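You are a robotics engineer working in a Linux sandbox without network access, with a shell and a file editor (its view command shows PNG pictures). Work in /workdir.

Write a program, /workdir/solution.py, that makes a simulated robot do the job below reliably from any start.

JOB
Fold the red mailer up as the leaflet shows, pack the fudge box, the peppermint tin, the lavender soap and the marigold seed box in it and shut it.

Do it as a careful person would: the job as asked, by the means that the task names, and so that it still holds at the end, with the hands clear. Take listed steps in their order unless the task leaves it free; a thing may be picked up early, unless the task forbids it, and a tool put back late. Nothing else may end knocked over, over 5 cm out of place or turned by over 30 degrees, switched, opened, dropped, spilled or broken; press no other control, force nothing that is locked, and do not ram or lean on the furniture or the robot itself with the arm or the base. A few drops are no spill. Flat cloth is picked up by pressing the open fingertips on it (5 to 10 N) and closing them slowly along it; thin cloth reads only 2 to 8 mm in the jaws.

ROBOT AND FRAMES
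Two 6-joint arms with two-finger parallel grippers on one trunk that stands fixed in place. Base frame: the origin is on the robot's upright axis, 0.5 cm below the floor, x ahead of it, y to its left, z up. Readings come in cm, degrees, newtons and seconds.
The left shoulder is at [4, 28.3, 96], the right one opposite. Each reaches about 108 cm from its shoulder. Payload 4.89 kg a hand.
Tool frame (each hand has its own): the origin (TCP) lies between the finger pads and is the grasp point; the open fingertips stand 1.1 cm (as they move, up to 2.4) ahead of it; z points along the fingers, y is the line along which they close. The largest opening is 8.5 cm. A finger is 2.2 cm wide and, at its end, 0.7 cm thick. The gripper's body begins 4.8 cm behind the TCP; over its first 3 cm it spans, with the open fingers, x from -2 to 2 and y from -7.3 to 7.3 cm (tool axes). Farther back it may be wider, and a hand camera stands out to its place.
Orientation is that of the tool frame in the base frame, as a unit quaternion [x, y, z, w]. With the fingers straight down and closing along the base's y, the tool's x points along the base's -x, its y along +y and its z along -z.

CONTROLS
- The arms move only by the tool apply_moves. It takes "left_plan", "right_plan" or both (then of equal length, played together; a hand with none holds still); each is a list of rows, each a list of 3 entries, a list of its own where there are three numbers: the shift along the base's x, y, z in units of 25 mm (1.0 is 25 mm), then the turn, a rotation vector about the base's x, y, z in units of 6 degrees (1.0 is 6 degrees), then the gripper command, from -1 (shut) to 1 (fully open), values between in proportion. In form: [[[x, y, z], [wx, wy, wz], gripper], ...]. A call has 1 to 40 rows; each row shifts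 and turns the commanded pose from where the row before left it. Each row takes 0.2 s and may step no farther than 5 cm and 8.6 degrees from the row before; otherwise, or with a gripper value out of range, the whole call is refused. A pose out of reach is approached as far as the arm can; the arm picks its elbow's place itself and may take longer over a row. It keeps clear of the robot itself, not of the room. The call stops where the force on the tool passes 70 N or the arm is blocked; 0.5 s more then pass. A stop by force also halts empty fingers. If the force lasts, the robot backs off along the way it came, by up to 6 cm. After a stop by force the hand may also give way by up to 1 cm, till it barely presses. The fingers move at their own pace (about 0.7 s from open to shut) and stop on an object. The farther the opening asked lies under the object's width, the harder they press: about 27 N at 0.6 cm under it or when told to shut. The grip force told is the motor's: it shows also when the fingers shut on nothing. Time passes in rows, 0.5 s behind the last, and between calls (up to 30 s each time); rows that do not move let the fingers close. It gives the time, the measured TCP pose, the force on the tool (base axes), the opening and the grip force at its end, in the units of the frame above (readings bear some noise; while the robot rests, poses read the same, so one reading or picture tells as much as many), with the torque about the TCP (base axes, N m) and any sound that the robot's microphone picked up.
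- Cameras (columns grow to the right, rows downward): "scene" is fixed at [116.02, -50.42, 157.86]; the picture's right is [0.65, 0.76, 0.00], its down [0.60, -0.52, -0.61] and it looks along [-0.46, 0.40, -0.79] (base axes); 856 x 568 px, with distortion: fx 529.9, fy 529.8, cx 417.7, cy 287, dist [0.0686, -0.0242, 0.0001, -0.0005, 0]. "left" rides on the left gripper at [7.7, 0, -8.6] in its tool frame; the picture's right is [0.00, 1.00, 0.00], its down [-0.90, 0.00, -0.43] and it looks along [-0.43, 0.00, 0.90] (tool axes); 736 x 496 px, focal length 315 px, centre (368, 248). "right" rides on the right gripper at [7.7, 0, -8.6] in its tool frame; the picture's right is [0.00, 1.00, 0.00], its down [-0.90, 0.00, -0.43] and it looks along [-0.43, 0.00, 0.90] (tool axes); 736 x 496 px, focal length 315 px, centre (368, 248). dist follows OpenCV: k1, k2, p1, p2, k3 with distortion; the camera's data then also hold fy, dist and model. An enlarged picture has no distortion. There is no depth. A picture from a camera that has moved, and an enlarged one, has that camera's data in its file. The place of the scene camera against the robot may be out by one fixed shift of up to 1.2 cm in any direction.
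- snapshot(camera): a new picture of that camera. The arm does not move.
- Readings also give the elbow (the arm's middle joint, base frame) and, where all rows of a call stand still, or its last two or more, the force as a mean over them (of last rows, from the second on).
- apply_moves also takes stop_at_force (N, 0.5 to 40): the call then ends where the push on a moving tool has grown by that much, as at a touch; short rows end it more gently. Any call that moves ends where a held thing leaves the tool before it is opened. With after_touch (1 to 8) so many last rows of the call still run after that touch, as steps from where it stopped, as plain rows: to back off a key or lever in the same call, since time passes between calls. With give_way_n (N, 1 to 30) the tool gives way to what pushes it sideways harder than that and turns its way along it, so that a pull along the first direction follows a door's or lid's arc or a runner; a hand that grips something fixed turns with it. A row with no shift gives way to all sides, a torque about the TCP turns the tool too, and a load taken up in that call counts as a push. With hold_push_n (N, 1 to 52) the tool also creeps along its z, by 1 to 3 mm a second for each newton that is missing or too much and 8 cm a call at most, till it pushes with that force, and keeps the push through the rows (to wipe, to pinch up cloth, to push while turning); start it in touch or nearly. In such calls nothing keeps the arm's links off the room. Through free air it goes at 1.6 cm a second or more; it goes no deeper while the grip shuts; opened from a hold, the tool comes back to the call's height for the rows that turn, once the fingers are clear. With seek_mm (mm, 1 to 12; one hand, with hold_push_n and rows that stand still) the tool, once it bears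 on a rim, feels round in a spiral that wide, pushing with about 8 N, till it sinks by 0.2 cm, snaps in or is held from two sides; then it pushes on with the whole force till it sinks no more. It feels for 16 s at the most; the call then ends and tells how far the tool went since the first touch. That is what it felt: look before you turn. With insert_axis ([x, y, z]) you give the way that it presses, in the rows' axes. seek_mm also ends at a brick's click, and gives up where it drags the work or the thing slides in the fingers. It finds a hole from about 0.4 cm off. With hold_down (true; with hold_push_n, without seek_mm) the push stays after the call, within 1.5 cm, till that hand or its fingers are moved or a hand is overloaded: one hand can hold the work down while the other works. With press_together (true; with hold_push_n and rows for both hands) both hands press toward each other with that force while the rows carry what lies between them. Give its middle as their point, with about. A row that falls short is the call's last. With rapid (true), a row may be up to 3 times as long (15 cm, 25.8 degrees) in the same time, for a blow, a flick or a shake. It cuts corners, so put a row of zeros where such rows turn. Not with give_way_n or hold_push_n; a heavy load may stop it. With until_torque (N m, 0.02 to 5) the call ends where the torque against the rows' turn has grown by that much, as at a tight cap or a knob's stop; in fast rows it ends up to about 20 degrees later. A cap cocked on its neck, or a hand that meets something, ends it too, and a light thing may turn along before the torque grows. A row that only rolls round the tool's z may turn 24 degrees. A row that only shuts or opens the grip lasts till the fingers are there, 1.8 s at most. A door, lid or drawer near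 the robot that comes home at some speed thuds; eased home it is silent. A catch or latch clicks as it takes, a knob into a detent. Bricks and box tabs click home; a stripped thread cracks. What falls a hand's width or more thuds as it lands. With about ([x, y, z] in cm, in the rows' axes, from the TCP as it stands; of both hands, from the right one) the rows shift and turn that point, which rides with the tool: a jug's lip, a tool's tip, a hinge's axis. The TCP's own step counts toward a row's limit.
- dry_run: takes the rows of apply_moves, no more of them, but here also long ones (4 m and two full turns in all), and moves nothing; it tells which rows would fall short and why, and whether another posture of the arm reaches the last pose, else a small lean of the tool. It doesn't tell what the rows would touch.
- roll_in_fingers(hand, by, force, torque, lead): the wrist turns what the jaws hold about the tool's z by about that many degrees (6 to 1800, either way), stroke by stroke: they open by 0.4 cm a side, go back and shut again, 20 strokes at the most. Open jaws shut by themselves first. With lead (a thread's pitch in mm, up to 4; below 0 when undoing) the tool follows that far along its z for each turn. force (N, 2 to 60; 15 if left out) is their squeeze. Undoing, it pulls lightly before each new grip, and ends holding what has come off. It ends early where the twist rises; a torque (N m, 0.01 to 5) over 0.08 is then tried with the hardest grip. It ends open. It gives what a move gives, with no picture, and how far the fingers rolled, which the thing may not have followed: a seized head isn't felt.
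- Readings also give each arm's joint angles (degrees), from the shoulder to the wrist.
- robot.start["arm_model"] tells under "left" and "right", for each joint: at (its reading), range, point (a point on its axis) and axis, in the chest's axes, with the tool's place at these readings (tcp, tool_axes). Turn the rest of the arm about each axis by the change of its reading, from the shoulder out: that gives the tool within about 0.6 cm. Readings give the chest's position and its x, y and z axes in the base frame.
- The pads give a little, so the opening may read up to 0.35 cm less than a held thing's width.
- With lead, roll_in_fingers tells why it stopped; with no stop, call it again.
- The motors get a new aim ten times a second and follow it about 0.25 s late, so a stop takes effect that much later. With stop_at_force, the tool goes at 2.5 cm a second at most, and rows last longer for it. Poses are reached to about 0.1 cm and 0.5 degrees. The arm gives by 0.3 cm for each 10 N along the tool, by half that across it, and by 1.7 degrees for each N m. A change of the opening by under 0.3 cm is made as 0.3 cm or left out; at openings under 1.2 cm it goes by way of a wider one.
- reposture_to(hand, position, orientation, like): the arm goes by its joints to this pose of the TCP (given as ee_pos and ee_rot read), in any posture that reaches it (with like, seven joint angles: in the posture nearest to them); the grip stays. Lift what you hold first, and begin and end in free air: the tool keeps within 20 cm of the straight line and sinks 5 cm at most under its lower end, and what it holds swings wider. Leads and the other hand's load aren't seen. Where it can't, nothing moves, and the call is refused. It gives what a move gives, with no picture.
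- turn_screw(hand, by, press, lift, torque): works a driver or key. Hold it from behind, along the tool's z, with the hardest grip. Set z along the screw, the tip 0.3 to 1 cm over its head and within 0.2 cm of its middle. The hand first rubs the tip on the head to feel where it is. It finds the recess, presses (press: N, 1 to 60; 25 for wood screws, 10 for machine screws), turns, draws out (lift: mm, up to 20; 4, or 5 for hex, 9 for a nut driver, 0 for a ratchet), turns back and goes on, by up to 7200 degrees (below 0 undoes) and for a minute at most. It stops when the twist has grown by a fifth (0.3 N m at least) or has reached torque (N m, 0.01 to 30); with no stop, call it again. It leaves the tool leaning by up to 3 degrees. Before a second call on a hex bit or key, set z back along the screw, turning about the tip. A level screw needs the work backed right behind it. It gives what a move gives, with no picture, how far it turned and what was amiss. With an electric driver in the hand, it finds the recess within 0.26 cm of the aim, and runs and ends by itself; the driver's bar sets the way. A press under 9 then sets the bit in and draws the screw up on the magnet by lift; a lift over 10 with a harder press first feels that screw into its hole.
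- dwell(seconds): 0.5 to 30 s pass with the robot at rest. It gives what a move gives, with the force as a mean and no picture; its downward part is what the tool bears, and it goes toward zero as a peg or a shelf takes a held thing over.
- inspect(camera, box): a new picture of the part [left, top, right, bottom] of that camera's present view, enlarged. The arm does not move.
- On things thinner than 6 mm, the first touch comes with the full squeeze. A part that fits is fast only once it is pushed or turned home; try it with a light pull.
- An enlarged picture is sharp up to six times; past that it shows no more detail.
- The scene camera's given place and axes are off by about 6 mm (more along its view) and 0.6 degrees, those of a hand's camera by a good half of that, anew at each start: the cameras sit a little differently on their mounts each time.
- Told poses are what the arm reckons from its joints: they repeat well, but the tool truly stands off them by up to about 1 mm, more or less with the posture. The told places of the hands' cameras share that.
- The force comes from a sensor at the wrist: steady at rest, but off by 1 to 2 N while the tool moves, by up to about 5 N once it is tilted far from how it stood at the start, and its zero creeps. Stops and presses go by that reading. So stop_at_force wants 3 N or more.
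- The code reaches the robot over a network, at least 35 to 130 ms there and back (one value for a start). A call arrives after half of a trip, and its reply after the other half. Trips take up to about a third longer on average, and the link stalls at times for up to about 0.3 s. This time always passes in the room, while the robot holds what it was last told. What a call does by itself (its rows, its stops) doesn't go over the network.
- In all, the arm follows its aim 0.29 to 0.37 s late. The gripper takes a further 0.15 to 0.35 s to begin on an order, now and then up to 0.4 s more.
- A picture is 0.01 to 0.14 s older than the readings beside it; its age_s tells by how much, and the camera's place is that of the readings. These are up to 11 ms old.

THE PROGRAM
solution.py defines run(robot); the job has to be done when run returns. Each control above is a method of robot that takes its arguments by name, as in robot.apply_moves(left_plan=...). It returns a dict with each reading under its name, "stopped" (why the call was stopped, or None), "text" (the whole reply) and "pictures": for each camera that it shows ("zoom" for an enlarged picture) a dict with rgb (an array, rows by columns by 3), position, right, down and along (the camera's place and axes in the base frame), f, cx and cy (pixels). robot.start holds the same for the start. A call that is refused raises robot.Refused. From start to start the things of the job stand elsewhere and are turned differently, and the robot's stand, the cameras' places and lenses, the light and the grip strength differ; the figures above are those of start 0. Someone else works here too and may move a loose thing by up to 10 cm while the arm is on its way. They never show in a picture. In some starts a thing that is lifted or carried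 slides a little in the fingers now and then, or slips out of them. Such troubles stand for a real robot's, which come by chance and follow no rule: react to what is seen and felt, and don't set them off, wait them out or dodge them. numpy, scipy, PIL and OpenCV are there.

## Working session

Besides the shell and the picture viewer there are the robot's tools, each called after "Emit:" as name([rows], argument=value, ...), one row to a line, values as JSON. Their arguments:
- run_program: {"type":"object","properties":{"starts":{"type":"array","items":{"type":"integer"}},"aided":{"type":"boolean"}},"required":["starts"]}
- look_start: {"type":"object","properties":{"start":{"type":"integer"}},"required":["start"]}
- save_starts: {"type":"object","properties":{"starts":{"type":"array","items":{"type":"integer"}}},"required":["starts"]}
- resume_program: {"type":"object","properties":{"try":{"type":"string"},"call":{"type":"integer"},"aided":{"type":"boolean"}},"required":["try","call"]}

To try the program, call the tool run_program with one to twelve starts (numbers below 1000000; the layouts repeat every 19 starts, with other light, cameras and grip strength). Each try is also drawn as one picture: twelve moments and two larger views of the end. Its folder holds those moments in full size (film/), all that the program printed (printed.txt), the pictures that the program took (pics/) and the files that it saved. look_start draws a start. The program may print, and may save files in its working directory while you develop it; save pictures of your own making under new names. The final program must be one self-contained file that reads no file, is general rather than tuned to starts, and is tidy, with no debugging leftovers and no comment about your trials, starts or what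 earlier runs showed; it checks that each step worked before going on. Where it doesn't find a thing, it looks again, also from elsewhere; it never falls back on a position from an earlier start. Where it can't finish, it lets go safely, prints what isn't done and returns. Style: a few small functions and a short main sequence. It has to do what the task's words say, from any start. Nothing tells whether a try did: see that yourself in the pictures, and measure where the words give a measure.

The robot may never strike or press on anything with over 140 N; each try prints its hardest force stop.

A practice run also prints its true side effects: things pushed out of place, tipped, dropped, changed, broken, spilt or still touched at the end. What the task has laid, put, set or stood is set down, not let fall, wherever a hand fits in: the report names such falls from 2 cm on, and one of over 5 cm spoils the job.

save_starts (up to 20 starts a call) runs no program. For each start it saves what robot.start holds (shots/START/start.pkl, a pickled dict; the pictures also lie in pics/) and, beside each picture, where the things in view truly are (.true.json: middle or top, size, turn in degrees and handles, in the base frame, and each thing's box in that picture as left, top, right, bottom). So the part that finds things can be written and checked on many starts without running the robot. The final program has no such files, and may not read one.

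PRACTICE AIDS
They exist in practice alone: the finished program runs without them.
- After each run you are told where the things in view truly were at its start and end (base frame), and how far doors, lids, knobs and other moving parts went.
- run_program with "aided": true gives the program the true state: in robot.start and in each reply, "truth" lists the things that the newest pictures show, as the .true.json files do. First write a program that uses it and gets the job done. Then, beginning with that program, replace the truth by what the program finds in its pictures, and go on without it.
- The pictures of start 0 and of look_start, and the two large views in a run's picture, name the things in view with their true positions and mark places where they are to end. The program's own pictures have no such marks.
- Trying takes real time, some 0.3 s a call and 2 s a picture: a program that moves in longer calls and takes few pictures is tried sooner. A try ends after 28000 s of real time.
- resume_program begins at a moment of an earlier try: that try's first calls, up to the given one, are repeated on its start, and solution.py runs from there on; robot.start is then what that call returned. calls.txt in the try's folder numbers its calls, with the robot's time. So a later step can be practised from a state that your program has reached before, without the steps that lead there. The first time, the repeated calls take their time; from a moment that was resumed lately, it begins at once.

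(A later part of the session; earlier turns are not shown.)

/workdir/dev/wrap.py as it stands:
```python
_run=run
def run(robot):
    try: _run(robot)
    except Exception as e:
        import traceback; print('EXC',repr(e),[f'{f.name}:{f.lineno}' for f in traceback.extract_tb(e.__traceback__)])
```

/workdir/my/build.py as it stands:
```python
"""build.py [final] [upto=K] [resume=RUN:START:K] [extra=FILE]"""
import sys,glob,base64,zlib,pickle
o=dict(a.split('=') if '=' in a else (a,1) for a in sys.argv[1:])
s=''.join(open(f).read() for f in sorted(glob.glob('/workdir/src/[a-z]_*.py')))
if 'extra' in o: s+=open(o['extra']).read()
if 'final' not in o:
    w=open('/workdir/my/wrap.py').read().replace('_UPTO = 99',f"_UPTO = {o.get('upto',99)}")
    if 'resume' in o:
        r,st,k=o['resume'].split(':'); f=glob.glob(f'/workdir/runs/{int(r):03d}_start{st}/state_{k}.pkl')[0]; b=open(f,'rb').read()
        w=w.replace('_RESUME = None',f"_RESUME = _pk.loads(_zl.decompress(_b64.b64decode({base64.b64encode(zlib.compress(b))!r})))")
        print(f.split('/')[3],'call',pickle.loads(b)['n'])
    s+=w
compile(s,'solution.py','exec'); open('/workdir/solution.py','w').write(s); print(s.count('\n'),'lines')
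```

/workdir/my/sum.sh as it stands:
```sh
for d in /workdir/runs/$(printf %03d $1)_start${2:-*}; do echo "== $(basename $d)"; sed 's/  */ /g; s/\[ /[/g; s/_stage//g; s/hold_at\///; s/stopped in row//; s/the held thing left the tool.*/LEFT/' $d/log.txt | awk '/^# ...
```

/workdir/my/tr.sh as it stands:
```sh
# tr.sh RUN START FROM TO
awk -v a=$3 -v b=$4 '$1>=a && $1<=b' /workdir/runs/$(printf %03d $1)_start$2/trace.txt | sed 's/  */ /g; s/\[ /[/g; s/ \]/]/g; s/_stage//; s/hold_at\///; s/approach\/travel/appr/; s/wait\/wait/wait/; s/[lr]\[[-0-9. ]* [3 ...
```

Emit:
run_program(starts=[203,206,210,230,231,233,234,235,236,238,239,240], aided=true)

```text
start 203: the program ran to its end; ended at 1583 s after 799 calls; force stops 0; side effects: none; picture: runs/097_start203/film.png
truly, at the start (base frame, cm): red mailer middle [62.1, 5.6, 73.7], turned -171.0 degrees; fudge box middle [31.7, -17.3, 74.6], turned 98.0 degrees; red mailer inside top [62.2, 5.2, 73.9], turned -171.0 degrees; peppermint tin middle [41.3, -7.0, 74.4], turned -176.0 degrees; lavender soap middle [87.1, -11.5, 74.5], turned 130.0 degrees; marigold seed box middle [97.3, 0.1, 74.5], turned 81.0 degrees; mailer leaflet middle [71.5, 31.5, 86.9], turned -1.0 degrees; red mailer right lid wing middle [54.5, -13.3, 73.7], turned to 0.0 degrees (shut 90.0, open 0.0); red mailer front wall middle [60.8, 14.3, 73.7], turned to 0.0 degrees (shut 90.0, open 0.0); red mailer left front ear middle [72.1, 16.0, 73.7], turned to -0.0 degrees (shut 90.0, open 0.0); red mailer tuck flap middle [66.2, -19.8, 73.7], turned to -0.0 degrees (shut 90.0, open 0.0); red mailer lid middle [64.9, -11.6, 73.7], turned to -0.0 degrees (shut 90.0, open 0.0); red mailer right back ear middle [52.2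, -4.7, 73.7], turned to 0.0 degrees (shut 90.0, open 0.0); red mailer right front ear middle [49.4, 12.4, 73.7], turned to -0.0 degrees (shut 90.0, open 0.0); red mailer back wall middle [63.5, -3.1, 73.7], turned to -0.0 degrees (shut 90.0, open 0.0); red mailer left outer wall middle [74.5, 7.6, 73.7], turned to -0.0 degrees (shut 90.0, open 0.0)
truly, at the end (base frame, cm): red mailer middle [55.0, -5.4, 73.7], turned -48.0 degrees; mailer leaflet middle [71.5, 31.5, 86.9], turned -1.0 degrees; note d piano key middle [54.7, 64.5, 74.4], turned -86.0 degrees
truly, parts that move: red mailer right lid wing turns from 90 (shut) to 0 (open) degrees: 0 at the start, 0 to 162.8 on the way, 93.3 at the end; red mailer front wall turns from 90 (shut) to 0 (open) degrees: 0 at the start, 0 to 157.3 on the way, 89.4 at the end; red mailer left front ear turns from 90 (shut) to 0 (open) degrees: -0 at the start, -65.8 to 159.4 on the way, 89.5 at the end; red mailer tuck flap turns from 90 (shut) to 0 (open) degrees: -0 at the start, -0 to 119.6 on the way, 88.1 at the end; red mailer lid turns from 90 (shut) to 0 (open) degrees: -0 at the start, -10.8 to 91.5 on the way, 91.5 at the end; red mailer right back ear turns from 90 (shut) to 0 (open) degrees: 0 at the start, -58.7 to 149.1 on the way, 89.5 at the end; red mailer right front ear turns from 90 (shut) to 0 (open) degrees: -0 at the start, -65.8 to 160.6 on the way, 89.5 at the end; red mailer back wall turns from 90 (shut) to 0 (open) degrees: -0 at the start, -0 to 156.2 on the way, 90.9 at the end

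start 206: the program ran to its end; ended at 1232 s after 631 calls; force stops 0; side effects: none; picture: runs/097_start206/film.png
truly, at the start (base frame, cm): red mailer middle [65.3, -7.8, 74.0], turned 2.0 degrees; fudge box middle [36.1, -20.1, 74.8], turned -16.0 degrees; red mailer inside top [65.3, -7.4, 74.1], turned 2.0 degrees; peppermint tin middle [43.9, 4.2, 74.7], turned 127.0 degrees; lavender soap middle [105.0, -12.7, 74.8], turned -98.0 degrees; marigold seed box middle [93.5, -3.8, 74.8], turned -144.0 degrees; mailer leaflet middle [69.7, 32.5, 87.1], turned -2.0 degrees; red mailer front wall middle [65.7, -16.6, 74.0], turned to 0.0 degrees (shut 90.0, open 0.0); red mailer left front ear middle [54.2, -17.0, 74.0], turned to -0.0 degrees (shut 90.0, open 0.0); red mailer left lid wing middle [54.0, 9.2, 74.0], turned to 0.0 degrees (shut 90.0, open 0.0); red mailer tuck flap middle [64.2, 17.9, 74.0], turned to -0.0 degrees (shut 90.0, open 0.0); red mailer lid middle [64.6, 9.6, 74.0], turned to -0.0 degrees (shut 90.0, open 0.0); red mailer right front ear middle [77.1, -16.0, 74.0], turned to -0.0 degrees (shut 90.0, open 0.0); red mailer left back ear middle [53.4, 0.3, 74.0], turned to 0.0 degrees (shut 90.0, open 0.0); red mailer back wall middle [64.9, 1.0, 74.0], turned to -0.0 degrees (shut 90.0, open 0.0); red mailer right lid wing middle [75.1, 10.1, 74.0], turned to 0.0 degrees (shut 90.0, open 0.0)
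truly, at the end (base frame, cm): mailer leaflet middle [69.7, 32.5, 87.1], turned -2.0 degrees; note d piano key middle [55.9, 63.9, 74.6], turned -90.0 degrees; brass thumb nut middle [68.9, 56.7, 74.6], turned -180.0 degrees
truly, parts that move: red mailer front wall turns from 90 (shut) to 0 (open) degrees: 0 at the start, 0 to 154.8 on the way, 89.4 at the end; red mailer left front ear turns from 90 (shut) to 0 (open) degrees: -0 at the start, -57.8 to 160.8 on the way, 89.5 at the end; red mailer left lid wing turns from 90 (shut) to 0 (open) degrees: 0 at the start, 0 to 160.9 on the way, 92.2 at the end; red mailer tuck flap turns from 90 (shut) to 0 (open) degrees: -0 at the start, -0 to 115.7 on the way, 88.1 at the end; red mailer lid turns from 90 (shut) to 0 (open) degrees: -0 at the start, -10.7 to 91.5 on the way, 91.4 at the end; red mailer right front ear turns from 90 (shut) to 0 (open) degrees: -0 at the start, -57.8 to 159.6 on the way, 89.5 at the end; red mailer left back ear turns from 90 (shut) to 0 (open) degrees: 0 at the start, -58.2 to 146.4 on the way, 89.5 at the end; red mailer back wall turns from 90 (shut) to 0 (open) degrees: -0 at the start, -0 to 156.1 on the way, 90.9 at the end

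start 210: the program ran to its end; ended at 1304 s after 704 calls; force stops 0; side effects: none; picture: runs/097_start210/film.png
truly, at the start (base frame, cm): red mailer middle [72.5, -5.5, 73.9], turned -10.0 degrees; fudge box middle [33.3, 6.1, 74.8], turned 86.0 degrees; red mailer inside top [72.6, -5.1, 74.0], turned -10.0 degrees; peppermint tin middle [44.1, -11.5, 74.7], turned 99.0 degrees; lavender soap middle [96.2, 7.0, 74.8], turned 144.0 degrees; marigold seed box middle [103.5, -3.5, 74.7], turned 76.0 degrees; mailer leaflet middle [74.1, 36.5, 87.0], turned -6.0 degrees; red mailer tuck flap middle [77.0, 19.8, 73.9], turned to -0.0 degrees (shut 90.0, open 0.0); red mailer left front ear middle [59.6, -12.0, 73.9], turned to -0.0 degrees (shut 90.0, open 0.0); red mailer left lid wing middle [65.2, 13.6, 73.9], turned to 0.0 degrees (shut 90.0, open 0.0); red mailer front wall middle [70.9, -14.1, 73.9], turned to 0.0 degrees (shut 90.0, open 0.0); red mailer lid middle [75.6, 11.7, 73.9], turned to -0.0 degrees (shut 90.0, open 0.0); red mailer left outer wall middle [60.2, -3.3, 73.9], turned to -0.0 degrees (shut 90.0, open 0.0); red mailer left wall top middle [56.7, -2.6, 73.9], turned to 0.0 degrees (shut 90.0, open 0.0); red mailer left inner wall middle [53.4, -2.0, 73.9], turned to 0.0 degrees (shut 90.0, open 0.0); red mailer right lid wing middle [85.9, 9.9, 73.9], turned to 0.0 degrees (shut 90.0, open 0.0)
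truly, at the end (base frame, cm): mailer leaflet middle [74.1, 36.5, 87.0], turned -6.0 degrees
truly, parts that move: red mailer tuck flap turns from 90 (shut) to 0 (open) degrees: -0 at the start, -0 to 116.7 on the way, 88.1 at the end; red mailer left front ear turns from 90 (shut) to 0 (open) degrees: -0 at the start, -57 to 158.4 on the way, 89.6 at the end; red mailer left lid wing turns from 90 (shut) to 0 (open) degrees: 0 at the start, 0 to 172 on the way, 91.8 at the end; red mailer front wall turns from 90 (shut) to 0 (open) degrees: 0 at the start, 0 to 154.6 on the way, 89.6 at the end; red mailer lid turns from 90 (shut) to 0 (open) degrees: -0 at the start, -13.1 to 91.5 on the way, 91.5 at the end; red mailer left outer wall turns from 90 (shut) to 0 (open) degrees: -0 at the start, -0 to 90.4 on the way, 89.6 at the end; red mailer left wall top turns from 90 (shut) to 0 (open) degrees: 0 at the start, 0 to 98.2 on the way, 93.2 at the end; red mailer left inner wall turns from 90 (shut) to 0 (open) degrees: 0 at the start, 0 to 106.1 on the way, 86.2 at the end

start 230: the program ran to its end; ended at 1491 s after 836 calls; force stops 0; side effects: none; picture: runs/097_start230/film.png
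truly, at the start (base frame, cm): red mailer middle [69.4, -14.2, 74.6], turned -43.0 degrees; fudge box middle [42.9, 11.1, 75.5], turned 129.0 degrees; red mailer inside top [69.7, -13.9, 74.8], turned -43.0 degrees; peppermint tin middle [68.3, 14.9, 75.3], turned -149.0 degrees; lavender soap middle [91.8, -31.8, 75.4], turned -92.0 degrees; marigold seed box middle [103.8, -39.2, 75.4], turned 35.0 degrees; red mailer left inner wall middle [55.2, -1.0, 74.6], turned to 0.0 degrees (shut 90.0, open 0.0); red mailer left wall top middle [57.7, -3.3, 74.6], turned to 0.0 degrees (shut 90.0, open 0.0); red mailer left back ear middle [66.9, 0.0, 74.6], turned to 0.0 degrees (shut 90.0, open 0.0); red mailer left lid wing middle [73.7, 5.7, 74.6], turned to 0.0 degrees (shut 90.0, open 0.0); red mailer left outer wall middle [60.3, -5.7, 74.6], turned to -0.0 degrees (shut 90.0, open 0.0); red mailer front wall middle [63.4, -20.6, 74.6], turned to 0.0 degrees (shut 90.0, open 0.0); red mailer right front ear middle [71.9, -28.4, 74.6], turned to -0.0 degrees (shut 90.0, open 0.0); red mailer left front ear middle [55.1, -12.7, 74.6], turned to -0.0 degrees (shut 90.0, open 0.0); red mailer back wall middle [75.4, -7.8, 74.6], turned to -0.0 degrees (shut 90.0, open 0.0); red mailer lid middle [81.3, -1.5, 74.6], turned to -0.0 degrees (shut 90.0, open 0.0)
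truly, at the end (base frame, cm): 
truly, parts that move: red mailer left inner wall turns from 90 (shut) to 0 (open) degrees: 0 at the start, -0.1 to 108.5 on the way, 87.8 at the end; red mailer left wall top turns from 90 (shut) to 0 (open) degrees: 0 at the start, -0.1 to 98.2 on the way, 91.5 at the end; red mailer left back ear turns from 90 (shut) to 0 (open) degrees: 0 at the start, -64.8 to 146.3 on the way, 89.5 at the end; red mailer left lid wing turns from 90 (shut) to 0 (open) degrees: 0 at the start, 0 to 161.5 on the way, 92.5 at the end; red mailer left outer wall turns from 90 (shut) to 0 (open) degrees: -0 at the start, -0 to 90.4 on the way, 89.6 at the end; red mailer front wall turns from 90 (shut) to 0 (open) degrees: 0 at the start, 0 to 155.3 on the way, 89.3 at the end; red mailer right front ear turns from 90 (shut) to 0 (open) degrees: -0 at the start, -59.5 to 157.9 on the way, 89.5 at the end; red mailer left front ear turns from 90 (shut) to 0 (open) degrees: -0 at the start, -59.5 to 162.1 on the way, 89.5 at the end

start 231: the program ran to its end; ended at 1385 s after 732 calls; force stops 0; side effects: none; picture: runs/097_start231/film.png
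truly, at the start (base frame, cm): red mailer middle [69.7, -4.1, 73.7], turned -1.0 degrees; fudge box middle [33.9, -8.0, 74.6], turned -54.0 degrees; red mailer inside top [69.7, -3.7, 73.9], turned -1.0 degrees; peppermint tin middle [49.2, 14.8, 74.5], turned -118.0 degrees; lavender soap middle [89.2, -14.9, 74.6], turned -79.0 degrees; marigold seed box middle [101.6, 2.8, 74.4], turned -19.0 degrees; red mailer left lid wing middle [59.5, 13.6, 73.7], turned to 0.0 degrees (shut 90.0, open 0.0); red mailer lid middle [70.0, 13.4, 73.7], turned to -0.0 degrees (shut 90.0, open 0.0); red mailer tuck flap middle [70.1, 21.6, 73.7], turned to -0.0 degrees (shut 90.0, open 0.0); red mailer left back ear middle [58.3, 4.8, 73.7], turned to 0.0 degrees (shut 90.0, open 0.0); red mailer back wall middle [69.8, 4.7, 73.7], turned to -0.0 degrees (shut 90.0, open 0.0); mailer leaflet middle [79.2, 35.0, 86.9], turned -4.0 degrees; red mailer left outer wall middle [57.2, -3.8, 73.7], turned to -0.0 degrees (shut 90.0, open 0.0); red mailer right lid wing middle [80.5, 13.2, 73.7], turned to 0.0 degrees (shut 90.0, open 0.0); red mailer left wall top middle [53.7, -3.8, 73.7], turned to 0.0 degrees (shut 90.0, open 0.0); red mailer left inner wall middle [50.3, -3.7, 73.7], turned to 0.0 degrees (shut 90.0, open 0.0)
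truly, at the end (base frame, cm): mailer leaflet middle [79.2, 35.0, 86.9], turned -4.0 degrees
truly, parts that move: red mailer left lid wing turns from 90 (shut) to 0 (open) degrees: 0 at the start, 0 to 163.4 on the way, 95.1 at the end; red mailer lid turns from 90 (shut) to 0 (open) degrees: -0 at the start, -11.5 to 91.4 on the way, 91.4 at the end; red mailer tuck flap turns from 90 (shut) to 0 (open) degrees: -0 at the start, -0 to 112.2 on the way, 88.2 at the end; red mailer left back ear turns from 90 (shut) to 0 (open) degrees: 0 at the start, -68.8 to 149.7 on the way, 89.5 at the end; red mailer back wall turns from 90 (shut) to 0 (open) degrees: -0 at the start, -0 to 159.3 on the way, 91 at the end; red mailer left outer wall turns from 90 (shut) to 0 (open) degrees: -0 at the start, -0 to 90.4 on the way, 89.6 at the end; red mailer right lid wing turns from 90 (shut) to 0 (open) degrees: 0 at the start, 0 to 163.1 on the way, 94.6 at the end; red mailer left wall top turns from 90 (shut) to 0 (open) degrees: 0 at the start, 0 to 98.2 on the way, 92.8 at the end

start 233: the program ran to its end; ended at 1333 s after 729 calls; force stops 0; side effects: none; picture: runs/097_start233/film.png
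truly, at the start (base frame, cm): red mailer middle [73.9, -4.4, 74.7], turned 18.0 degrees; fudge box middle [42.8, 13.9, 75.6], turned -149.0 degrees; red mailer inside top [73.8, -4.0, 74.8], turned 18.0 degrees; peppermint tin middle [44.3, 0.2, 75.5], turned 156.0 degrees; lavender soap middle [102.8, -14.0, 75.5], turned 33.0 degrees; marigold seed box middle [101.2, -5.8, 75.5], turned -26.0 degrees; mailer leaflet middle [68.5, 36.1, 87.8], turned -1.0 degrees; red mailer tuck flap middle [65.9, 20.1, 74.7], turned to -0.0 degrees (shut 90.0, open 0.0); red mailer left front ear middle [65.7, -16.2, 74.7], turned to -0.0 degrees (shut 90.0, open 0.0); red mailer left lid wing middle [58.4, 9.0, 74.7], turned to 0.0 degrees (shut 90.0, open 0.0); red mailer lid middle [68.5, 12.2, 74.7], turned to -0.0 degrees (shut 90.0, open 0.0); red mailer left inner wall middle [55.5, -10.4, 74.7], turned to 0.0 degrees (shut 90.0, open 0.0); red mailer left wall top middle [58.7, -9.4, 74.7], turned to 0.0 degrees (shut 90.0, open 0.0); red mailer left outer wall middle [62.0, -8.3, 74.7], turned to -0.0 degrees (shut 90.0, open 0.0); red mailer right lid wing middle [78.4, 15.5, 74.7], turned to 0.0 degrees (shut 90.0, open 0.0); red mailer left back ear middle [60.3, 0.3, 74.7], turned to 0.0 degrees (shut 90.0, open 0.0)
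truly, at the end (base frame, cm): mailer leaflet middle [68.5, 36.1, 87.8], turned -1.0 degrees; black piano key middle [65.8, 62.3, 75.9], turned -90.0 degrees
truly, parts that move: red mailer tuck flap turns from 90 (shut) to 0 (open) degrees: -0 at the start, -0 to 114 on the way, 88.3 at the end; red mailer left front ear turns from 90 (shut) to 0 (open) degrees: -0 at the start, -57.7 to 159.5 on the way, 89.5 at the end; red mailer left lid wing turns from 90 (shut) to 0 (open) degrees: 0 at the start, 0 to 163.6 on the way, 94.3 at the end; red mailer lid turns from 90 (shut) to 0 (open) degrees: -0 at the start, -11 to 91.3 on the way, 91.3 at the end; red mailer left inner wall turns from 90 (shut) to 0 (open) degrees: 0 at the start, 0 to 109 on the way, 86.2 at the end; red mailer left wall top turns from 90 (shut) to 0 (open) degrees: 0 at the start, 0 to 98.2 on the way, 93.2 at the end; red mailer left outer wall turns from 90 (shut) to 0 (open) degrees: -0 at the start, -0 to 90.4 on the way, 89.6 at the end; red mailer right lid wing turns from 90 (shut) to 0 (open) degrees: 0 at the start, 0 to 161.5 on the way, 92.5 at the end

start 234: the program ran to its end; ended at 1728 s after 966 calls; force stops 0; side effects: none; picture: runs/097_start234/film.png
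truly, at the start (base frame, cm): red mailer middle [70.0, -5.0, 75.1], turned -19.0 degrees; fudge box middle [45.5, 1.7, 75.9], turned 76.0 degrees; red mailer inside top [70.1, -4.7, 75.2], turned -19.0 degrees; peppermint tin middle [39.9, -15.2, 75.8], turned -154.0 degrees; lavender soap middle [97.3, -1.6, 76.0], turned -21.0 degrees; marigold seed box middle [94.3, 13.2, 75.9], turned 13.0 degrees; red mailer left front ear middle [56.3, -9.6, 75.1], turned to -0.0 degrees (shut 90.0, open 0.0); red mailer front wall middle [67.2, -13.4, 75.1], turned to 0.0 degrees (shut 90.0, open 0.0); mailer leaflet middle [72.7, 34.2, 88.2], turned 4.0 degrees; red mailer left lid wing middle [65.6, 14.9, 75.1], turned to 0.0 degrees (shut 90.0, open 0.0); red mailer right front ear middle [78.1, -16.9, 75.1], turned to -0.0 degrees (shut 90.0, open 0.0); red mailer left back ear middle [61.9, 6.8, 75.1], turned to 0.0 degrees (shut 90.0, open 0.0); red mailer left outer wall middle [58.1, -1.1, 75.1], turned to -0.0 degrees (shut 90.0, open 0.0); red mailer left wall top middle [54.8, 0.1, 75.1], turned to 0.0 degrees (shut 90.0, open 0.0); red mailer left inner wall middle [51.6, 1.1, 75.1], turned to 0.0 degrees (shut 90.0, open 0.0); red mailer right outer wall middle [81.8, -9.0, 75.1], turned to -0.0 degrees (shut 90.0, open 0.0)
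truly, at the end (base frame, cm): red mailer middle [56.0, -3.4, 75.1], turned -55.0 degrees; mailer leaflet middle [72.7, 34.2, 88.2], turned 4.0 degrees; note d piano key middle [53.5, 64.7, 75.7], turned -84.0 degrees
truly, parts that move: red mailer left front ear turns from 90 (shut) to 0 (open) degrees: -0 at the start, -61.3 to 158.1 on the way, 89.5 at the end; red mailer front wall turns from 90 (shut) to 0 (open) degrees: 0 at the start, 0 to 155.9 on the way, 89.3 at the end; red mailer left lid wing turns from 90 (shut) to 0 (open) degrees: 0 at the start, 0 to 162.2 on the way, 92.8 at the end; red mailer right front ear turns from 90 (shut) to 0 (open) degrees: -0 at the start, -61.3 to 160.7 on the way, 89.5 at the end; red mailer left back ear turns from 90 (shut) to 0 (open) degrees: 0 at the start, -54.4 to 149.4 on the way, 89.5 at the end; red mailer left outer wall turns from 90 (shut) to 0 (open) degrees: -0 at the start, -0 to 90.4 on the way, 89.6 at the end; red mailer left wall top turns from 90 (shut) to 0 (open) degrees: 0 at the start, 0 to 98.2 on the way, 91.7 at the end; red mailer left inner wall turns from 90 (shut) to 0 (open) degrees: 0 at the start, 0 to 110 on the way, 87.7 at the end

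start 235: the program ran to its end; ended at 1375 s after 735 calls; force stops 0; side effects: none; picture: runs/097_start235/film.png
truly, at the start (base frame, cm): red mailer middle [63.4, -5.1, 75.0], turned -36.0 degrees; fudge box middle [33.6, -14.4, 75.8], turned -28.0 degrees; red mailer inside top [63.6, -4.8, 75.2], turned -36.0 degrees; peppermint tin middle [39.4, -3.8, 75.7], turned 94.0 degrees; lavender soap middle [104.2, -13.9, 75.9], turned 93.0 degrees; marigold seed box middle [96.8, 5.4, 75.8], turned 174.0 degrees; mailer leaflet middle [75.9, 33.2, 88.2], turned 0.0 degrees; red mailer left lid wing middle [65.1, 15.2, 75.0], turned to 0.0 degrees (shut 90.0, open 0.0); red mailer tuck flap middle [78.5, 15.7, 75.0], turned to -0.0 degrees (shut 90.0, open 0.0); red mailer lid middle [73.6, 9.0, 75.0], turned to -0.0 degrees (shut 90.0, open 0.0); red mailer left back ear middle [59.2, 8.6, 75.0], turned to 0.0 degrees (shut 90.0, open 0.0); red mailer right front ear middle [67.6, -18.9, 75.0], turned to -0.0 degrees (shut 90.0, open 0.0); red mailer back wall middle [68.6, 2.0, 75.0], turned to -0.0 degrees (shut 90.0, open 0.0); red mailer front wall middle [58.3, -12.2, 75.0], turned to 0.0 degrees (shut 90.0, open 0.0); red mailer right lid wing middle [82.2, 2.9, 75.0], turned to 0.0 degrees (shut 90.0, open 0.0); brass thumb nut middle [79.0, 58.1, 75.7], turned 176.0 degrees
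truly, at the end (base frame, cm): mailer leaflet middle [75.9, 33.2, 88.2], turned 0.0 degrees
truly, parts that move: red mailer left lid wing turns from 90 (shut) to 0 (open) degrees: 0 at the start, 0 to 161.9 on the way, 92.8 at the end; red mailer tuck flap turns from 90 (shut) to 0 (open) degrees: -0 at the start, -0 to 114.8 on the way, 88.2 at the end; red mailer lid turns from 90 (shut) to 0 (open) degrees: -0 at the start, -7.1 to 91.4 on the way, 91.4 at the end; red mailer left back ear turns from 90 (shut) to 0 (open) degrees: 0 at the start, -59.6 to 146.9 on the way, 89.5 at the end; red mailer right front ear turns from 90 (shut) to 0 (open) degrees: -0 at the start, -63 to 159.8 on the way, 89.5 at the end; red mailer back wall turns from 90 (shut) to 0 (open) degrees: -0 at the start, -0 to 156.4 on the way, 91 at the end; red mailer front wall turns from 90 (shut) to 0 (open) degrees: 0 at the start, 0 to 156.4 on the way, 89.4 at the end; red mailer right lid wing turns from 90 (shut) to 0 (open) degrees: 0 at the start, 0 to 160 on the way, 91.6 at the end

start 236: the program ran to its end; ended at 1244 s after 649 calls; force stops 0; side effects: none; picture: runs/097_start236/film.png
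truly, at the start (base frame, cm): red mailer middle [68.8, -9.1, 75.1], turned 20.0 degrees; fudge box middle [26.8, -10.3, 76.0], turned 65.0 degrees; red mailer inside top [68.6, -8.7, 75.3], turned 20.0 degrees; peppermint tin middle [35.1, 2.4, 75.9], turned -82.0 degrees; lavender soap middle [97.8, -12.0, 76.0], turned 101.0 degrees; marigold seed box middle [90.7, -20.8, 75.8], turned 28.0 degrees; red mailer tuck flap middle [59.8, 15.0, 75.1], turned to -0.0 degrees (shut 90.0, open 0.0); mailer leaflet middle [64.0, 32.9, 88.2], turned -1.0 degrees; red mailer left front ear middle [61.1, -21.2, 75.1], turned to -0.0 degrees (shut 90.0, open 0.0); red mailer left lid wing middle [52.8, 3.6, 75.1], turned to 0.0 degrees (shut 90.0, open 0.0); red mailer lid middle [62.7, 7.3, 75.1], turned to -0.0 degrees (shut 90.0, open 0.0); red mailer front wall middle [71.9, -17.3, 75.1], turned to 0.0 degrees (shut 90.0, open 0.0); red mailer right lid wing middle [72.5, 11.0, 75.1], turned to 0.0 degrees (shut 90.0, open 0.0); red mailer left wall top middle [53.8, -14.7, 75.1], turned to 0.0 degrees (shut 90.0, open 0.0); red mailer left outer wall middle [57.1, -13.5, 75.1], turned to -0.0 degrees (shut 90.0, open 0.0); red mailer back wall middle [65.7, -0.8, 75.1], turned to -0.0 degrees (shut 90.0, open 0.0)
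truly, at the end (base frame, cm): mailer leaflet middle [64.0, 32.9, 88.2], turned -1.0 degrees; brass thumb nut middle [70.1, 56.5, 75.7], turned 178.0 degrees
truly, parts that move: red mailer tuck flap turns from 90 (shut) to 0 (open) degrees: -0 at the start, -0 to 116.8 on the way, 88.3 at the end; red mailer left front ear turns from 90 (shut) to 0 (open) degrees: -0 at the start, -57.9 to 159.2 on the way, 89.5 at the end; red mailer left lid wing turns from 90 (shut) to 0 (open) degrees: 0 at the start, 0 to 160.7 on the way, 93.4 at the end; red mailer lid turns from 90 (shut) to 0 (open) degrees: -0 at the start, -13.9 to 91.3 on the way, 91.3 at the end; red mailer front wall turns from 90 (shut) to 0 (open) degrees: 0 at the start, 0 to 154.9 on the way, 89.3 at the end; red mailer right lid wing turns from 90 (shut) to 0 (open) degrees: 0 at the start, 0 to 161.2 on the way, 92.3 at the end; red mailer left wall top turns from 90 (shut) to 0 (open) degrees: 0 at the start, -0.1 to 98.2 on the way, 92.2 at the end; red mailer left outer wall turns from 90 (shut) to 0 (open) degrees: -0 at the start, -0 to 90.4 on the way, 89.6 at the end

start 238: the program ran to its end; ended at 1563 s after 852 calls; force stops 0; side effects: none; picture: runs/097_start238/film.png
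truly, at the start (base frame, cm): red mailer middle [72.3, 3.9, 74.3], turned 18.0 degrees; fudge box middle [39.7, -0.9, 75.2], turned -174.0 degrees; red mailer inside top [72.1, 4.3, 74.5], turned 18.0 degrees; peppermint tin middle [48.1, -7.7, 75.1], turned 82.0 degrees; lavender soap middle [89.6, -4.7, 75.2], turned -150.0 degrees; marigold seed box middle [101.8, 13.1, 75.1], turned 48.0 degrees; mailer leaflet middle [65.7, 44.1, 87.5], turned 2.0 degrees; red mailer tuck flap middle [64.2, 28.3, 74.3], turned to -0.0 degrees (shut 90.0, open 0.0); red mailer lid middle [66.8, 20.4, 74.3], turned to -0.0 degrees (shut 90.0, open 0.0); red mailer left lid wing middle [56.8, 17.2, 74.3], turned to 0.0 degrees (shut 90.0, open 0.0); red mailer right lid wing middle [76.8, 23.8, 74.3], turned to 0.0 degrees (shut 90.0, open 0.0); red mailer back wall middle [69.5, 12.3, 74.3], turned to -0.0 degrees (shut 90.0, open 0.0); red mailer left back ear middle [58.6, 8.5, 74.3], turned to 0.0 degrees (shut 90.0, open 0.0); red mailer right back ear middle [80.5, 15.7, 74.3], turned to 0.0 degrees (shut 90.0, open 0.0); red mailer left outer wall middle [60.4, -0.1, 74.3], turned to -0.0 degrees (shut 90.0, open 0.0); red mailer left front ear middle [64.1, -8.0, 74.3], turned to -0.0 degrees (shut 90.0, open 0.0)
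truly, at the end (base frame, cm): mailer leaflet middle [65.7, 44.1, 87.5], turned 2.0 degrees
truly, parts that move: red mailer tuck flap turns from 90 (shut) to 0 (open) degrees: -0 at the start, -0 to 115.5 on the way, 88.2 at the end; red mailer lid turns from 90 (shut) to 0 (open) degrees: -0 at the start, -8.5 to 91.4 on the way, 91.4 at the end; red mailer left lid wing turns from 90 (shut) to 0 (open) degrees: 0 at the start, 0 to 160.7 on the way, 91.9 at the end; red mailer right lid wing turns from 90 (shut) to 0 (open) degrees: 0 at the start, 0 to 161 on the way, 93.6 at the end; red mailer back wall turns from 90 (shut) to 0 (open) degrees: -0 at the start, -0 to 157.5 on the way, 91 at the end; red mailer left back ear turns from 90 (shut) to 0 (open) degrees: 0 at the start, -62.8 to 146 on the way, 89.5 at the end; red mailer right back ear turns from 90 (shut) to 0 (open) degrees: 0 at the start, -62.8 to 148.9 on the way, 89.5 at the end; red mailer left outer wall turns from 90 (shut) to 0 (open) degrees: -0 at the start, -0 to 90.4 on the way, 89.6 at the end

start 239: the program ran to its end; ended at 1435 s after 758 calls; force stops 0; side effects: none; picture: runs/097_start239/film.png
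truly, at the start (base frame, cm): red mailer middle [71.0, -7.6, 74.3], turned -12.0 degrees; fudge box middle [30.1, -8.2, 75.1], turned 38.0 degrees; red mailer inside top [71.1, -7.2, 74.4], turned -12.0 degrees; peppermint tin middle [43.5, -15.7, 75.0], turned 93.0 degrees; lavender soap middle [105.2, -6.6, 75.2], turned 12.0 degrees; marigold seed box middle [92.7, 10.8, 75.1], turned 132.0 degrees; mailer leaflet middle [67.2, 34.8, 87.4], turned 1.0 degrees; red mailer left lid wing middle [64.4, 11.7, 74.3], turned to 0.0 degrees (shut 90.0, open 0.0); red mailer left back ear middle [61.6, 3.3, 74.3], turned to 0.0 degrees (shut 90.0, open 0.0); red mailer tuck flap middle [76.4, 17.6, 74.3], turned to -0.0 degrees (shut 90.0, open 0.0); red mailer left inner wall middle [52.0, -3.5, 74.3], turned to 0.0 degrees (shut 90.0, open 0.0); red mailer left front ear middle [57.9, -13.6, 74.3], turned to -0.0 degrees (shut 90.0, open 0.0); red mailer front wall middle [69.1, -16.1, 74.3], turned to 0.0 degrees (shut 90.0, open 0.0); red mailer lid middle [74.6, 9.5, 74.3], turned to -0.0 degrees (shut 90.0, open 0.0); red mailer left wall top middle [55.3, -4.2, 74.3], turned to 0.0 degrees (shut 90.0, open 0.0); red mailer left outer wall middle [58.8, -4.9, 74.3], turned to -0.0 degrees (shut 90.0, open 0.0)
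truly, at the end (base frame, cm): mailer leaflet middle [67.2, 34.8, 87.4], turned 1.0 degrees
truly, parts that move: red mailer left lid wing turns from 90 (shut) to 0 (open) degrees: 0 at the start, 0 to 161.9 on the way, 93.1 at the end; red mailer left back ear turns from 90 (shut) to 0 (open) degrees: 0 at the start, -52.8 to 147.3 on the way, 89.5 at the end; red mailer tuck flap turns from 90 (shut) to 0 (open) degrees: -0 at the start, -0 to 116.1 on the way, 88.1 at the end; red mailer left inner wall turns from 90 (shut) to 0 (open) degrees: 0 at the start, 0 to 110.2 on the way, 87.3 at the end; red mailer left front ear turns from 90 (shut) to 0 (open) degrees: -0 at the start, -58.9 to 158.3 on the way, 89.5 at the end; red mailer front wall turns from 90 (shut) to 0 (open) degrees: 0 at the start, 0 to 155.1 on the way, 89.4 at the end; red mailer lid turns from 90 (shut) to 0 (open) degrees: -0 at the start, -2.9 to 91.5 on the way, 91.5 at the end; red mailer left wall top turns from 90 (shut) to 0 (open) degrees: 0 at the start, 0 to 98.2 on the way, 92.1 at the end

start 240: the program ran to its end; ended at 1609 s after 866 calls; force stops 0; side effects: none; picture: runs/097_start240/film.png
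truly, at the start (base frame, cm): red mailer middle [64.2, -28.5, 74.2], turned 15.0 degrees; fudge box middle [44.6, -4.8, 75.0], turned -112.0 degrees; red mailer inside top [64.0, -28.1, 74.4], turned 15.0 degrees; peppermint tin middle [32.0, -23.0, 75.0], turned -24.0 degrees; lavender soap middle [94.2, -35.1, 75.1], turned 33.0 degrees; marigold seed box middle [103.3, -9.2, 74.9], turned -49.0 degrees; mailer leaflet middle [67.0, 15.2, 87.3], turned -5.0 degrees; red mailer tuck flap middle [57.5, -3.6, 74.2], turned to -0.0 degrees (shut 90.0, open 0.0); red mailer right lid wing middle [69.8, -8.9, 74.2], turned to 0.0 degrees (shut 90.0, open 0.0); red mailer left front ear middle [55.3, -39.8, 74.2], turned to -0.0 degrees (shut 90.0, open 0.0); red mailer lid middle [59.6, -11.6, 74.2], turned to -0.0 degrees (shut 90.0, open 0.0); red mailer front wall middle [66.4, -37.0, 74.2], turned to 0.0 degrees (shut 90.0, open 0.0); red mailer left wall top middle [48.7, -32.6, 74.2], turned to 0.0 degrees (shut 90.0, open 0.0); red mailer left inner wall middle [45.4, -33.5, 74.2], turned to 0.0 degrees (shut 90.0, open 0.0); red mailer left outer wall middle [52.1, -31.7, 74.2], turned to -0.0 degrees (shut 90.0, open 0.0); red mailer right back ear middle [73.0, -17.1, 74.2], turned to 0.0 degrees (shut 90.0, open 0.0)
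truly, at the end (base frame, cm): note d piano key middle [61.7, 47.1, 74.9], turned -96.0 degrees; black piano key middle [63.6, 41.4, 75.4], turned -96.0 degrees; note a piano key middle [62.2, 52.4, 74.9], turned -96.0 degrees; black piano key middle [65.2, 57.6, 75.4], turned -96.0 degrees; red mailer right wall top middle [56.6, -16.1, 80.5], turned to 92.1 degrees (shut 90.0, open 0.0)
truly, parts that move: red mailer tuck flap turns from 90 (shut) to 0 (open) degrees: -0 at the start, -0 to 119.2 on the way, 88.1 at the end; red mailer right lid wing turns from 90 (shut) to 0 (open) degrees: 0 at the start, 0 to 162.1 on the way, 92.6 at the end; red mailer left front ear turns from 90 (shut) to 0 (open) degrees: -0 at the start, -64.9 to 159.3 on the way, 89.5 at the end; red mailer lid turns from 90 (shut) to 0 (open) degrees: -0 at the start, -10.7 to 91.4 on the way, 91.4 at the end; red mailer front wall turns from 90 (shut) to 0 (open) degrees: 0 at the start, 0 to 157 on the way, 89.4 at the end; red mailer left wall top turns from 90 (shut) to 0 (open) degrees: 0 at the start, 0 to 98.3 on the way, 92.7 at the end; red mailer left inner wall turns from 90 (shut) to 0 (open) degrees: 0 at the start, 0 to 106.4 on the way, 86.6 at the end; red mailer left outer wall turns from 90 (shut) to 0 (open) degrees: -0 at the start, -0 to 90.4 on the way, 89.6 at the end
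```

```bash
cd /workdir; sh my/sum.sh 97 | grep -vE 'LEFT|MOVED [0-9]* shut' | cut -c1-170 | head -50
```

```text
== 097_start203
#16 END 799 t=1583 bw=91 fw=89 lbe=90 lfe=90 liw=86 llw=93 low=90 lwt=93 l=92 rbe=90 rfe=90 riw=88 rlw=93 row=90 rwt=92 tf=88
== 097_start206
#16 END 631 t=1232 bw=91 fw=89 lbe=90 lfe=90 liw=86 llw=92 low=90 lwt=94 l=91 rbe=90 rfe=90 riw=94 rlw=93 row=90 rwt=85 tf=88
== 097_start210
#16 END 704 t=1303 bw=91 fw=90 lbe=90 lfe=90 liw=86 llw=92 low=90 lwt=93 l=92 rbe=90 rfe=90 riw=88 rlw=92 row=90 rwt=92 tf=88
== 097_start230
#1  MOVED 21 front/push_blank/clear_zone/move_aside/pick_up/travel/see peppermint tin [-5.8 1.4 0. ]
#1  MOVED 22 front/push_blank/clear_zone/move_aside/pick_up/travel/wait/wait/see peppermint tin [-1. 0.3 0. ]
#16 END 836 t=1490 bw=91 fw=89 lbe=90 lfe=90 liw=88 llw=92 low=90 lwt=92 l=91 rbe=90 rfe=90 riw=87 rlw=92 row=90 rwt=92 tf=88
== 097_start231
#16 END 732 t=1385 bw=91 fw=89 lbe=90 lfe=90 liw=87 llw=95 low=90 lwt=93 l=91 rbe=90 rfe=90 riw=88 rlw=95 row=90 rwt=91 tf=88
== 097_start233
#16 END 729 t=1333 bw=91 fw=89 lbe=90 lfe=90 liw=86 llw=94 low=90 lwt=93 l=91 rbe=90 rfe=90 riw=88 rlw=92 row=90 rwt=92 tf=88
== 097_start234
#7  TROUBLE 542 the tabs did not click home ['roll']
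#7 locking the right side call 550 t=957
#16 END 966 t=1727 bw=91 fw=89 lbe=90 lfe=90 liw=88 llw=93 low=90 lwt=92 l=91 rbe=90 rfe=90 riw=88 rlw=92 row=90 rwt=91 tf=88
== 097_start235
#16 END 735 t=1374 bw=91 fw=89 lbe=90 lfe=90 liw=87 llw=93 low=90 lwt=92 l=91 rbe=90 rfe=90 riw=87 rlw=92 row=90 rwt=92 tf=88
== 097_start236
#16 END 649 t=1243 bw=91 fw=89 lbe=90 lfe=90 liw=87 llw=93 low=90 lwt=92 l=91 rbe=90 rfe=90 riw=87 rlw=92 row=90 rwt=92 tf=88
== 097_start238
#16 END 852 t=1562 bw=91 fw=89 lbe=90 lfe=90 liw=88 llw=92 low=90 lwt=92 l=91 rbe=90 rfe=90 riw=87 rlw=94 row=90 rwt=92 tf=88
== 097_start239
#14  617 pack/travel heard: thud
#16 END 758 t=1434 bw=91 fw=89 lbe=90 lfe=90 liw=87 llw=93 low=90 lwt=92 l=92 rbe=90 rfe=90 riw=87 rlw=93 row=90 rwt=92 tf=88
== 097_start240
#16 END 866 t=1608 bw=91 fw=89 lbe=90 lfe=90 liw=87 llw=92 low=90 lwt=93 l=91 rbe=90 rfe=90 riw=87 rlw=93 row=90 rwt=92 tf=88
```

```bash
cd /workdir; sed -n '/^#6/,/^#8/p' runs/097_start234/log.txt | sed 's/  */ /g' | cut -c1-150 | tail -16; sh my/tr.sh 97 234 505 545 | sed 's/ l\[[^]]*\]//' | cut -c1-150 | grep -E 'roll_side|seat' | head -32
```

```text
 place 2 [58. -1.7] -49
 sight p71 marig True [42.2 22.8] 152 e[ 2. -1.] -0 ds[-0.2 0. -0. ] tilt0
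 loc 469 p74 hold_at/pinch 0.2 n299 e[0 0 1] 0 rbe=82
 loc 493 p77 measure 0.2 n225 e[ 1 -1 1] -1 lbe=89 low=87
 meas 493 p77 outer:48 | 
#7 locking the right side call 493 t=839
 place 2 [58.1 -1.7] -61
 loc 498 p80 hold_at/pinch 0.1 n224 e[0 0 1] -1 lbe=85 low=45
 TROUBLE 542 the tabs did not click home ['roll_stage']
#7 locking the right side call 550 t=957
 loc 553 p83 measure 0.3 n225 e[ 2 -1 1] -0 bw=84 low=42 rbe=90 rfe=90 riw=108 row=90 rwt=70
 meas 553 p83 outer:87 | 
 place 0 [58.1 -1.4] -62
 loc 558 p86 hold_at/pinch 0.2 n295 e[1 0 1] -1 
 585 roll_stage/seat_tabs heard: click, click
#8 locking the left side call 595 t=1051
511 roll_side/appr F[-2 -1 6] w0.27 g41 r[27.6 -0.3 6.4] F[-2 0 0] w4.28 e[-1 0 1] -1 
513 roll/roll_side F[-4 -1 6] w0.27 g41 r[13.1 -0.2 12.8] F[0 0 0] w4.23 e[-1 0 1] -1 rbe=89 riw=4 row=86 rwt=4
514 roll/roll_side F[-4 -1 4] w0.27 g41 r[11.8 -0.2 5.5] F[-2 0 6] w7.63 g4 e[-2 -1 1] 0 riw=9 row=89 rwt=84
515 roll_side/wait F[-2 -1 4] w0.27 g41 r[11.8 -0.2 5.5] F[-1 0 5] w7.6 g3 e[-1 0 1] 0 rwt=88
516 roll/roll_side F[-3 0 4] w0.27 g41 r[9.1 -0.2 8.7] F[-2 0 0] w6.6 e[-1 0 1] -1 riw=2 row=84 rwt=53
517 roll/roll_side F[-2 -1 3] w0.27 g41 r[8.6 -0.2 8.6] F[-1 0 0] w5.47 e[-1 0 1] -1 row=87 rwt=67
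518 roll/roll_side F[0 -1 9] w0.27 g41 r[8.9 -0.2 5.2] F[-2 -1 2] w3.49 g1 e[0 0 1] -1 rfe=89 riw=67 row=89 rwt=91
519 roll/roll_side F[5 0 4] w0.32 g41 r[8.7 -0.2 3.3] F[-9 0 -2] w2.16 g38 e[2 0 2] -1 tilt1 riw=87 rwt=81
526 roll_side/wait F[0 -1 4] w0.27 g41 r[9. -0.2 3.3] F[0 1 -6] w0.92 g36 e[0 0 2] -1 tilt1 
527 roll/roll_side F[-3 0 4] w0.27 g41 r[9.1 -0.2 3.9] F[0 1 0] w2.99 e[-1 0 1] -1 rwt=69
528 roll/roll_side F[-2 0 4] w0.27 g42 r[9. -0.2 11.5] F[0 1 0] w2.99 e[-1 0 1] -1 
529 seat_tabs/appr F[-1 0 3] w0.27 g41 r[11.2 0.1 10.2] F[-3 1 0] w1.39 e[0 0 1] -1 
531 roll/seat_tabs F[0 1 0] w0.27 g41 r[11.3 -0.1 7.4] F[-4 -7 33] w1.72 g14 e[-1 0 1] -1 
532 roll/seat_tabs F[-1 0 2] w0.27 g40 r[11.2 -0.1 8.6] F[-3 0 -1] w1.39 e[-1 0 1] -1 
533 roll/seat_tabs F[-1 1 2] w0.27 g41 r[11. -0.1 7.3] F[-6 -7 33] w1.77 g15 e[-1 0 1] -1 
534 roll/seat_tabs F[1 0 2] w0.27 g41 r[11. -0. 8.6] F[-2 0 0] w1.45 e[-1 0 1] -1 
535 roll/seat_tabs F[-3 -1 4] w0.27 g41 r[10.9 -0.1 11.5] F[-2 1 0] w1.45 e[-1 0 1] -1 
536 seat_tabs/appr F[-4 -2 8] w0.27 g40 r[11.4 -0. 10.1] F[-2 1 0] w1.45 e[-1 0 1] -1 
538 roll/seat_tabs F[0 1 2] w0.27 g41 r[11.6 -0. 7.3] F[-5 -5 30] w1.72 g13 e[-1 0 1] -1 
539 roll/seat_tabs F[-1 0 2] w0.27 g41 r[11.5 -0. 8.6] F[-3 0 -1] w1.45 e[-1 0 1] -1 
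540 roll/seat_tabs F[-1 1 1] w0.27 g42 r[11.2 -0. 7.4] F[-4 -7 32] w1.77 g14 e[-1 0 1] -1 
541 roll/seat_tabs F[-3 -1 4] w0.27 g40 r[11.2 -0.1 8.6] F[-3 0 0] w1.45 e[-1 0 1] -1 
542 roll/seat_tabs F[-3 -1 4] w0.27 g41 r[11.2 -0.1 11.5] F[-3 1 -1] w1.45 e[-1 0 1] -1 
```

```bash
cd /workdir; for r in 07 08 09; do ls -d runs/${r}*/ | while read d; do [ -f $d/log.txt ] && grep -q '^#0 find' $d/log.txt && grep -q '^#9' $d/log.txt && echo "$(basename $d) $(grep -c 'did not click' $d/log.txt) $(grep -c 'seat_tabs heard' $d/log.txt)"; done; done | awk '{n++; a+=$2; b+=$3; if($2>0) print} END{print n,"runs; no-click",a,"clicked in seat_tabs",b}'
python3 my/build.py final; python3 my/lint.py | head -2; cp solution.py /tmp/final_098.py; awk 'length>120' solution.py | wc -l
```

```text
097_start234 1 2
36 runs; no-click 1 clicked in seat_tabs 71
1878 lines
unused {'_', 'run'}
undefined set()
0
```

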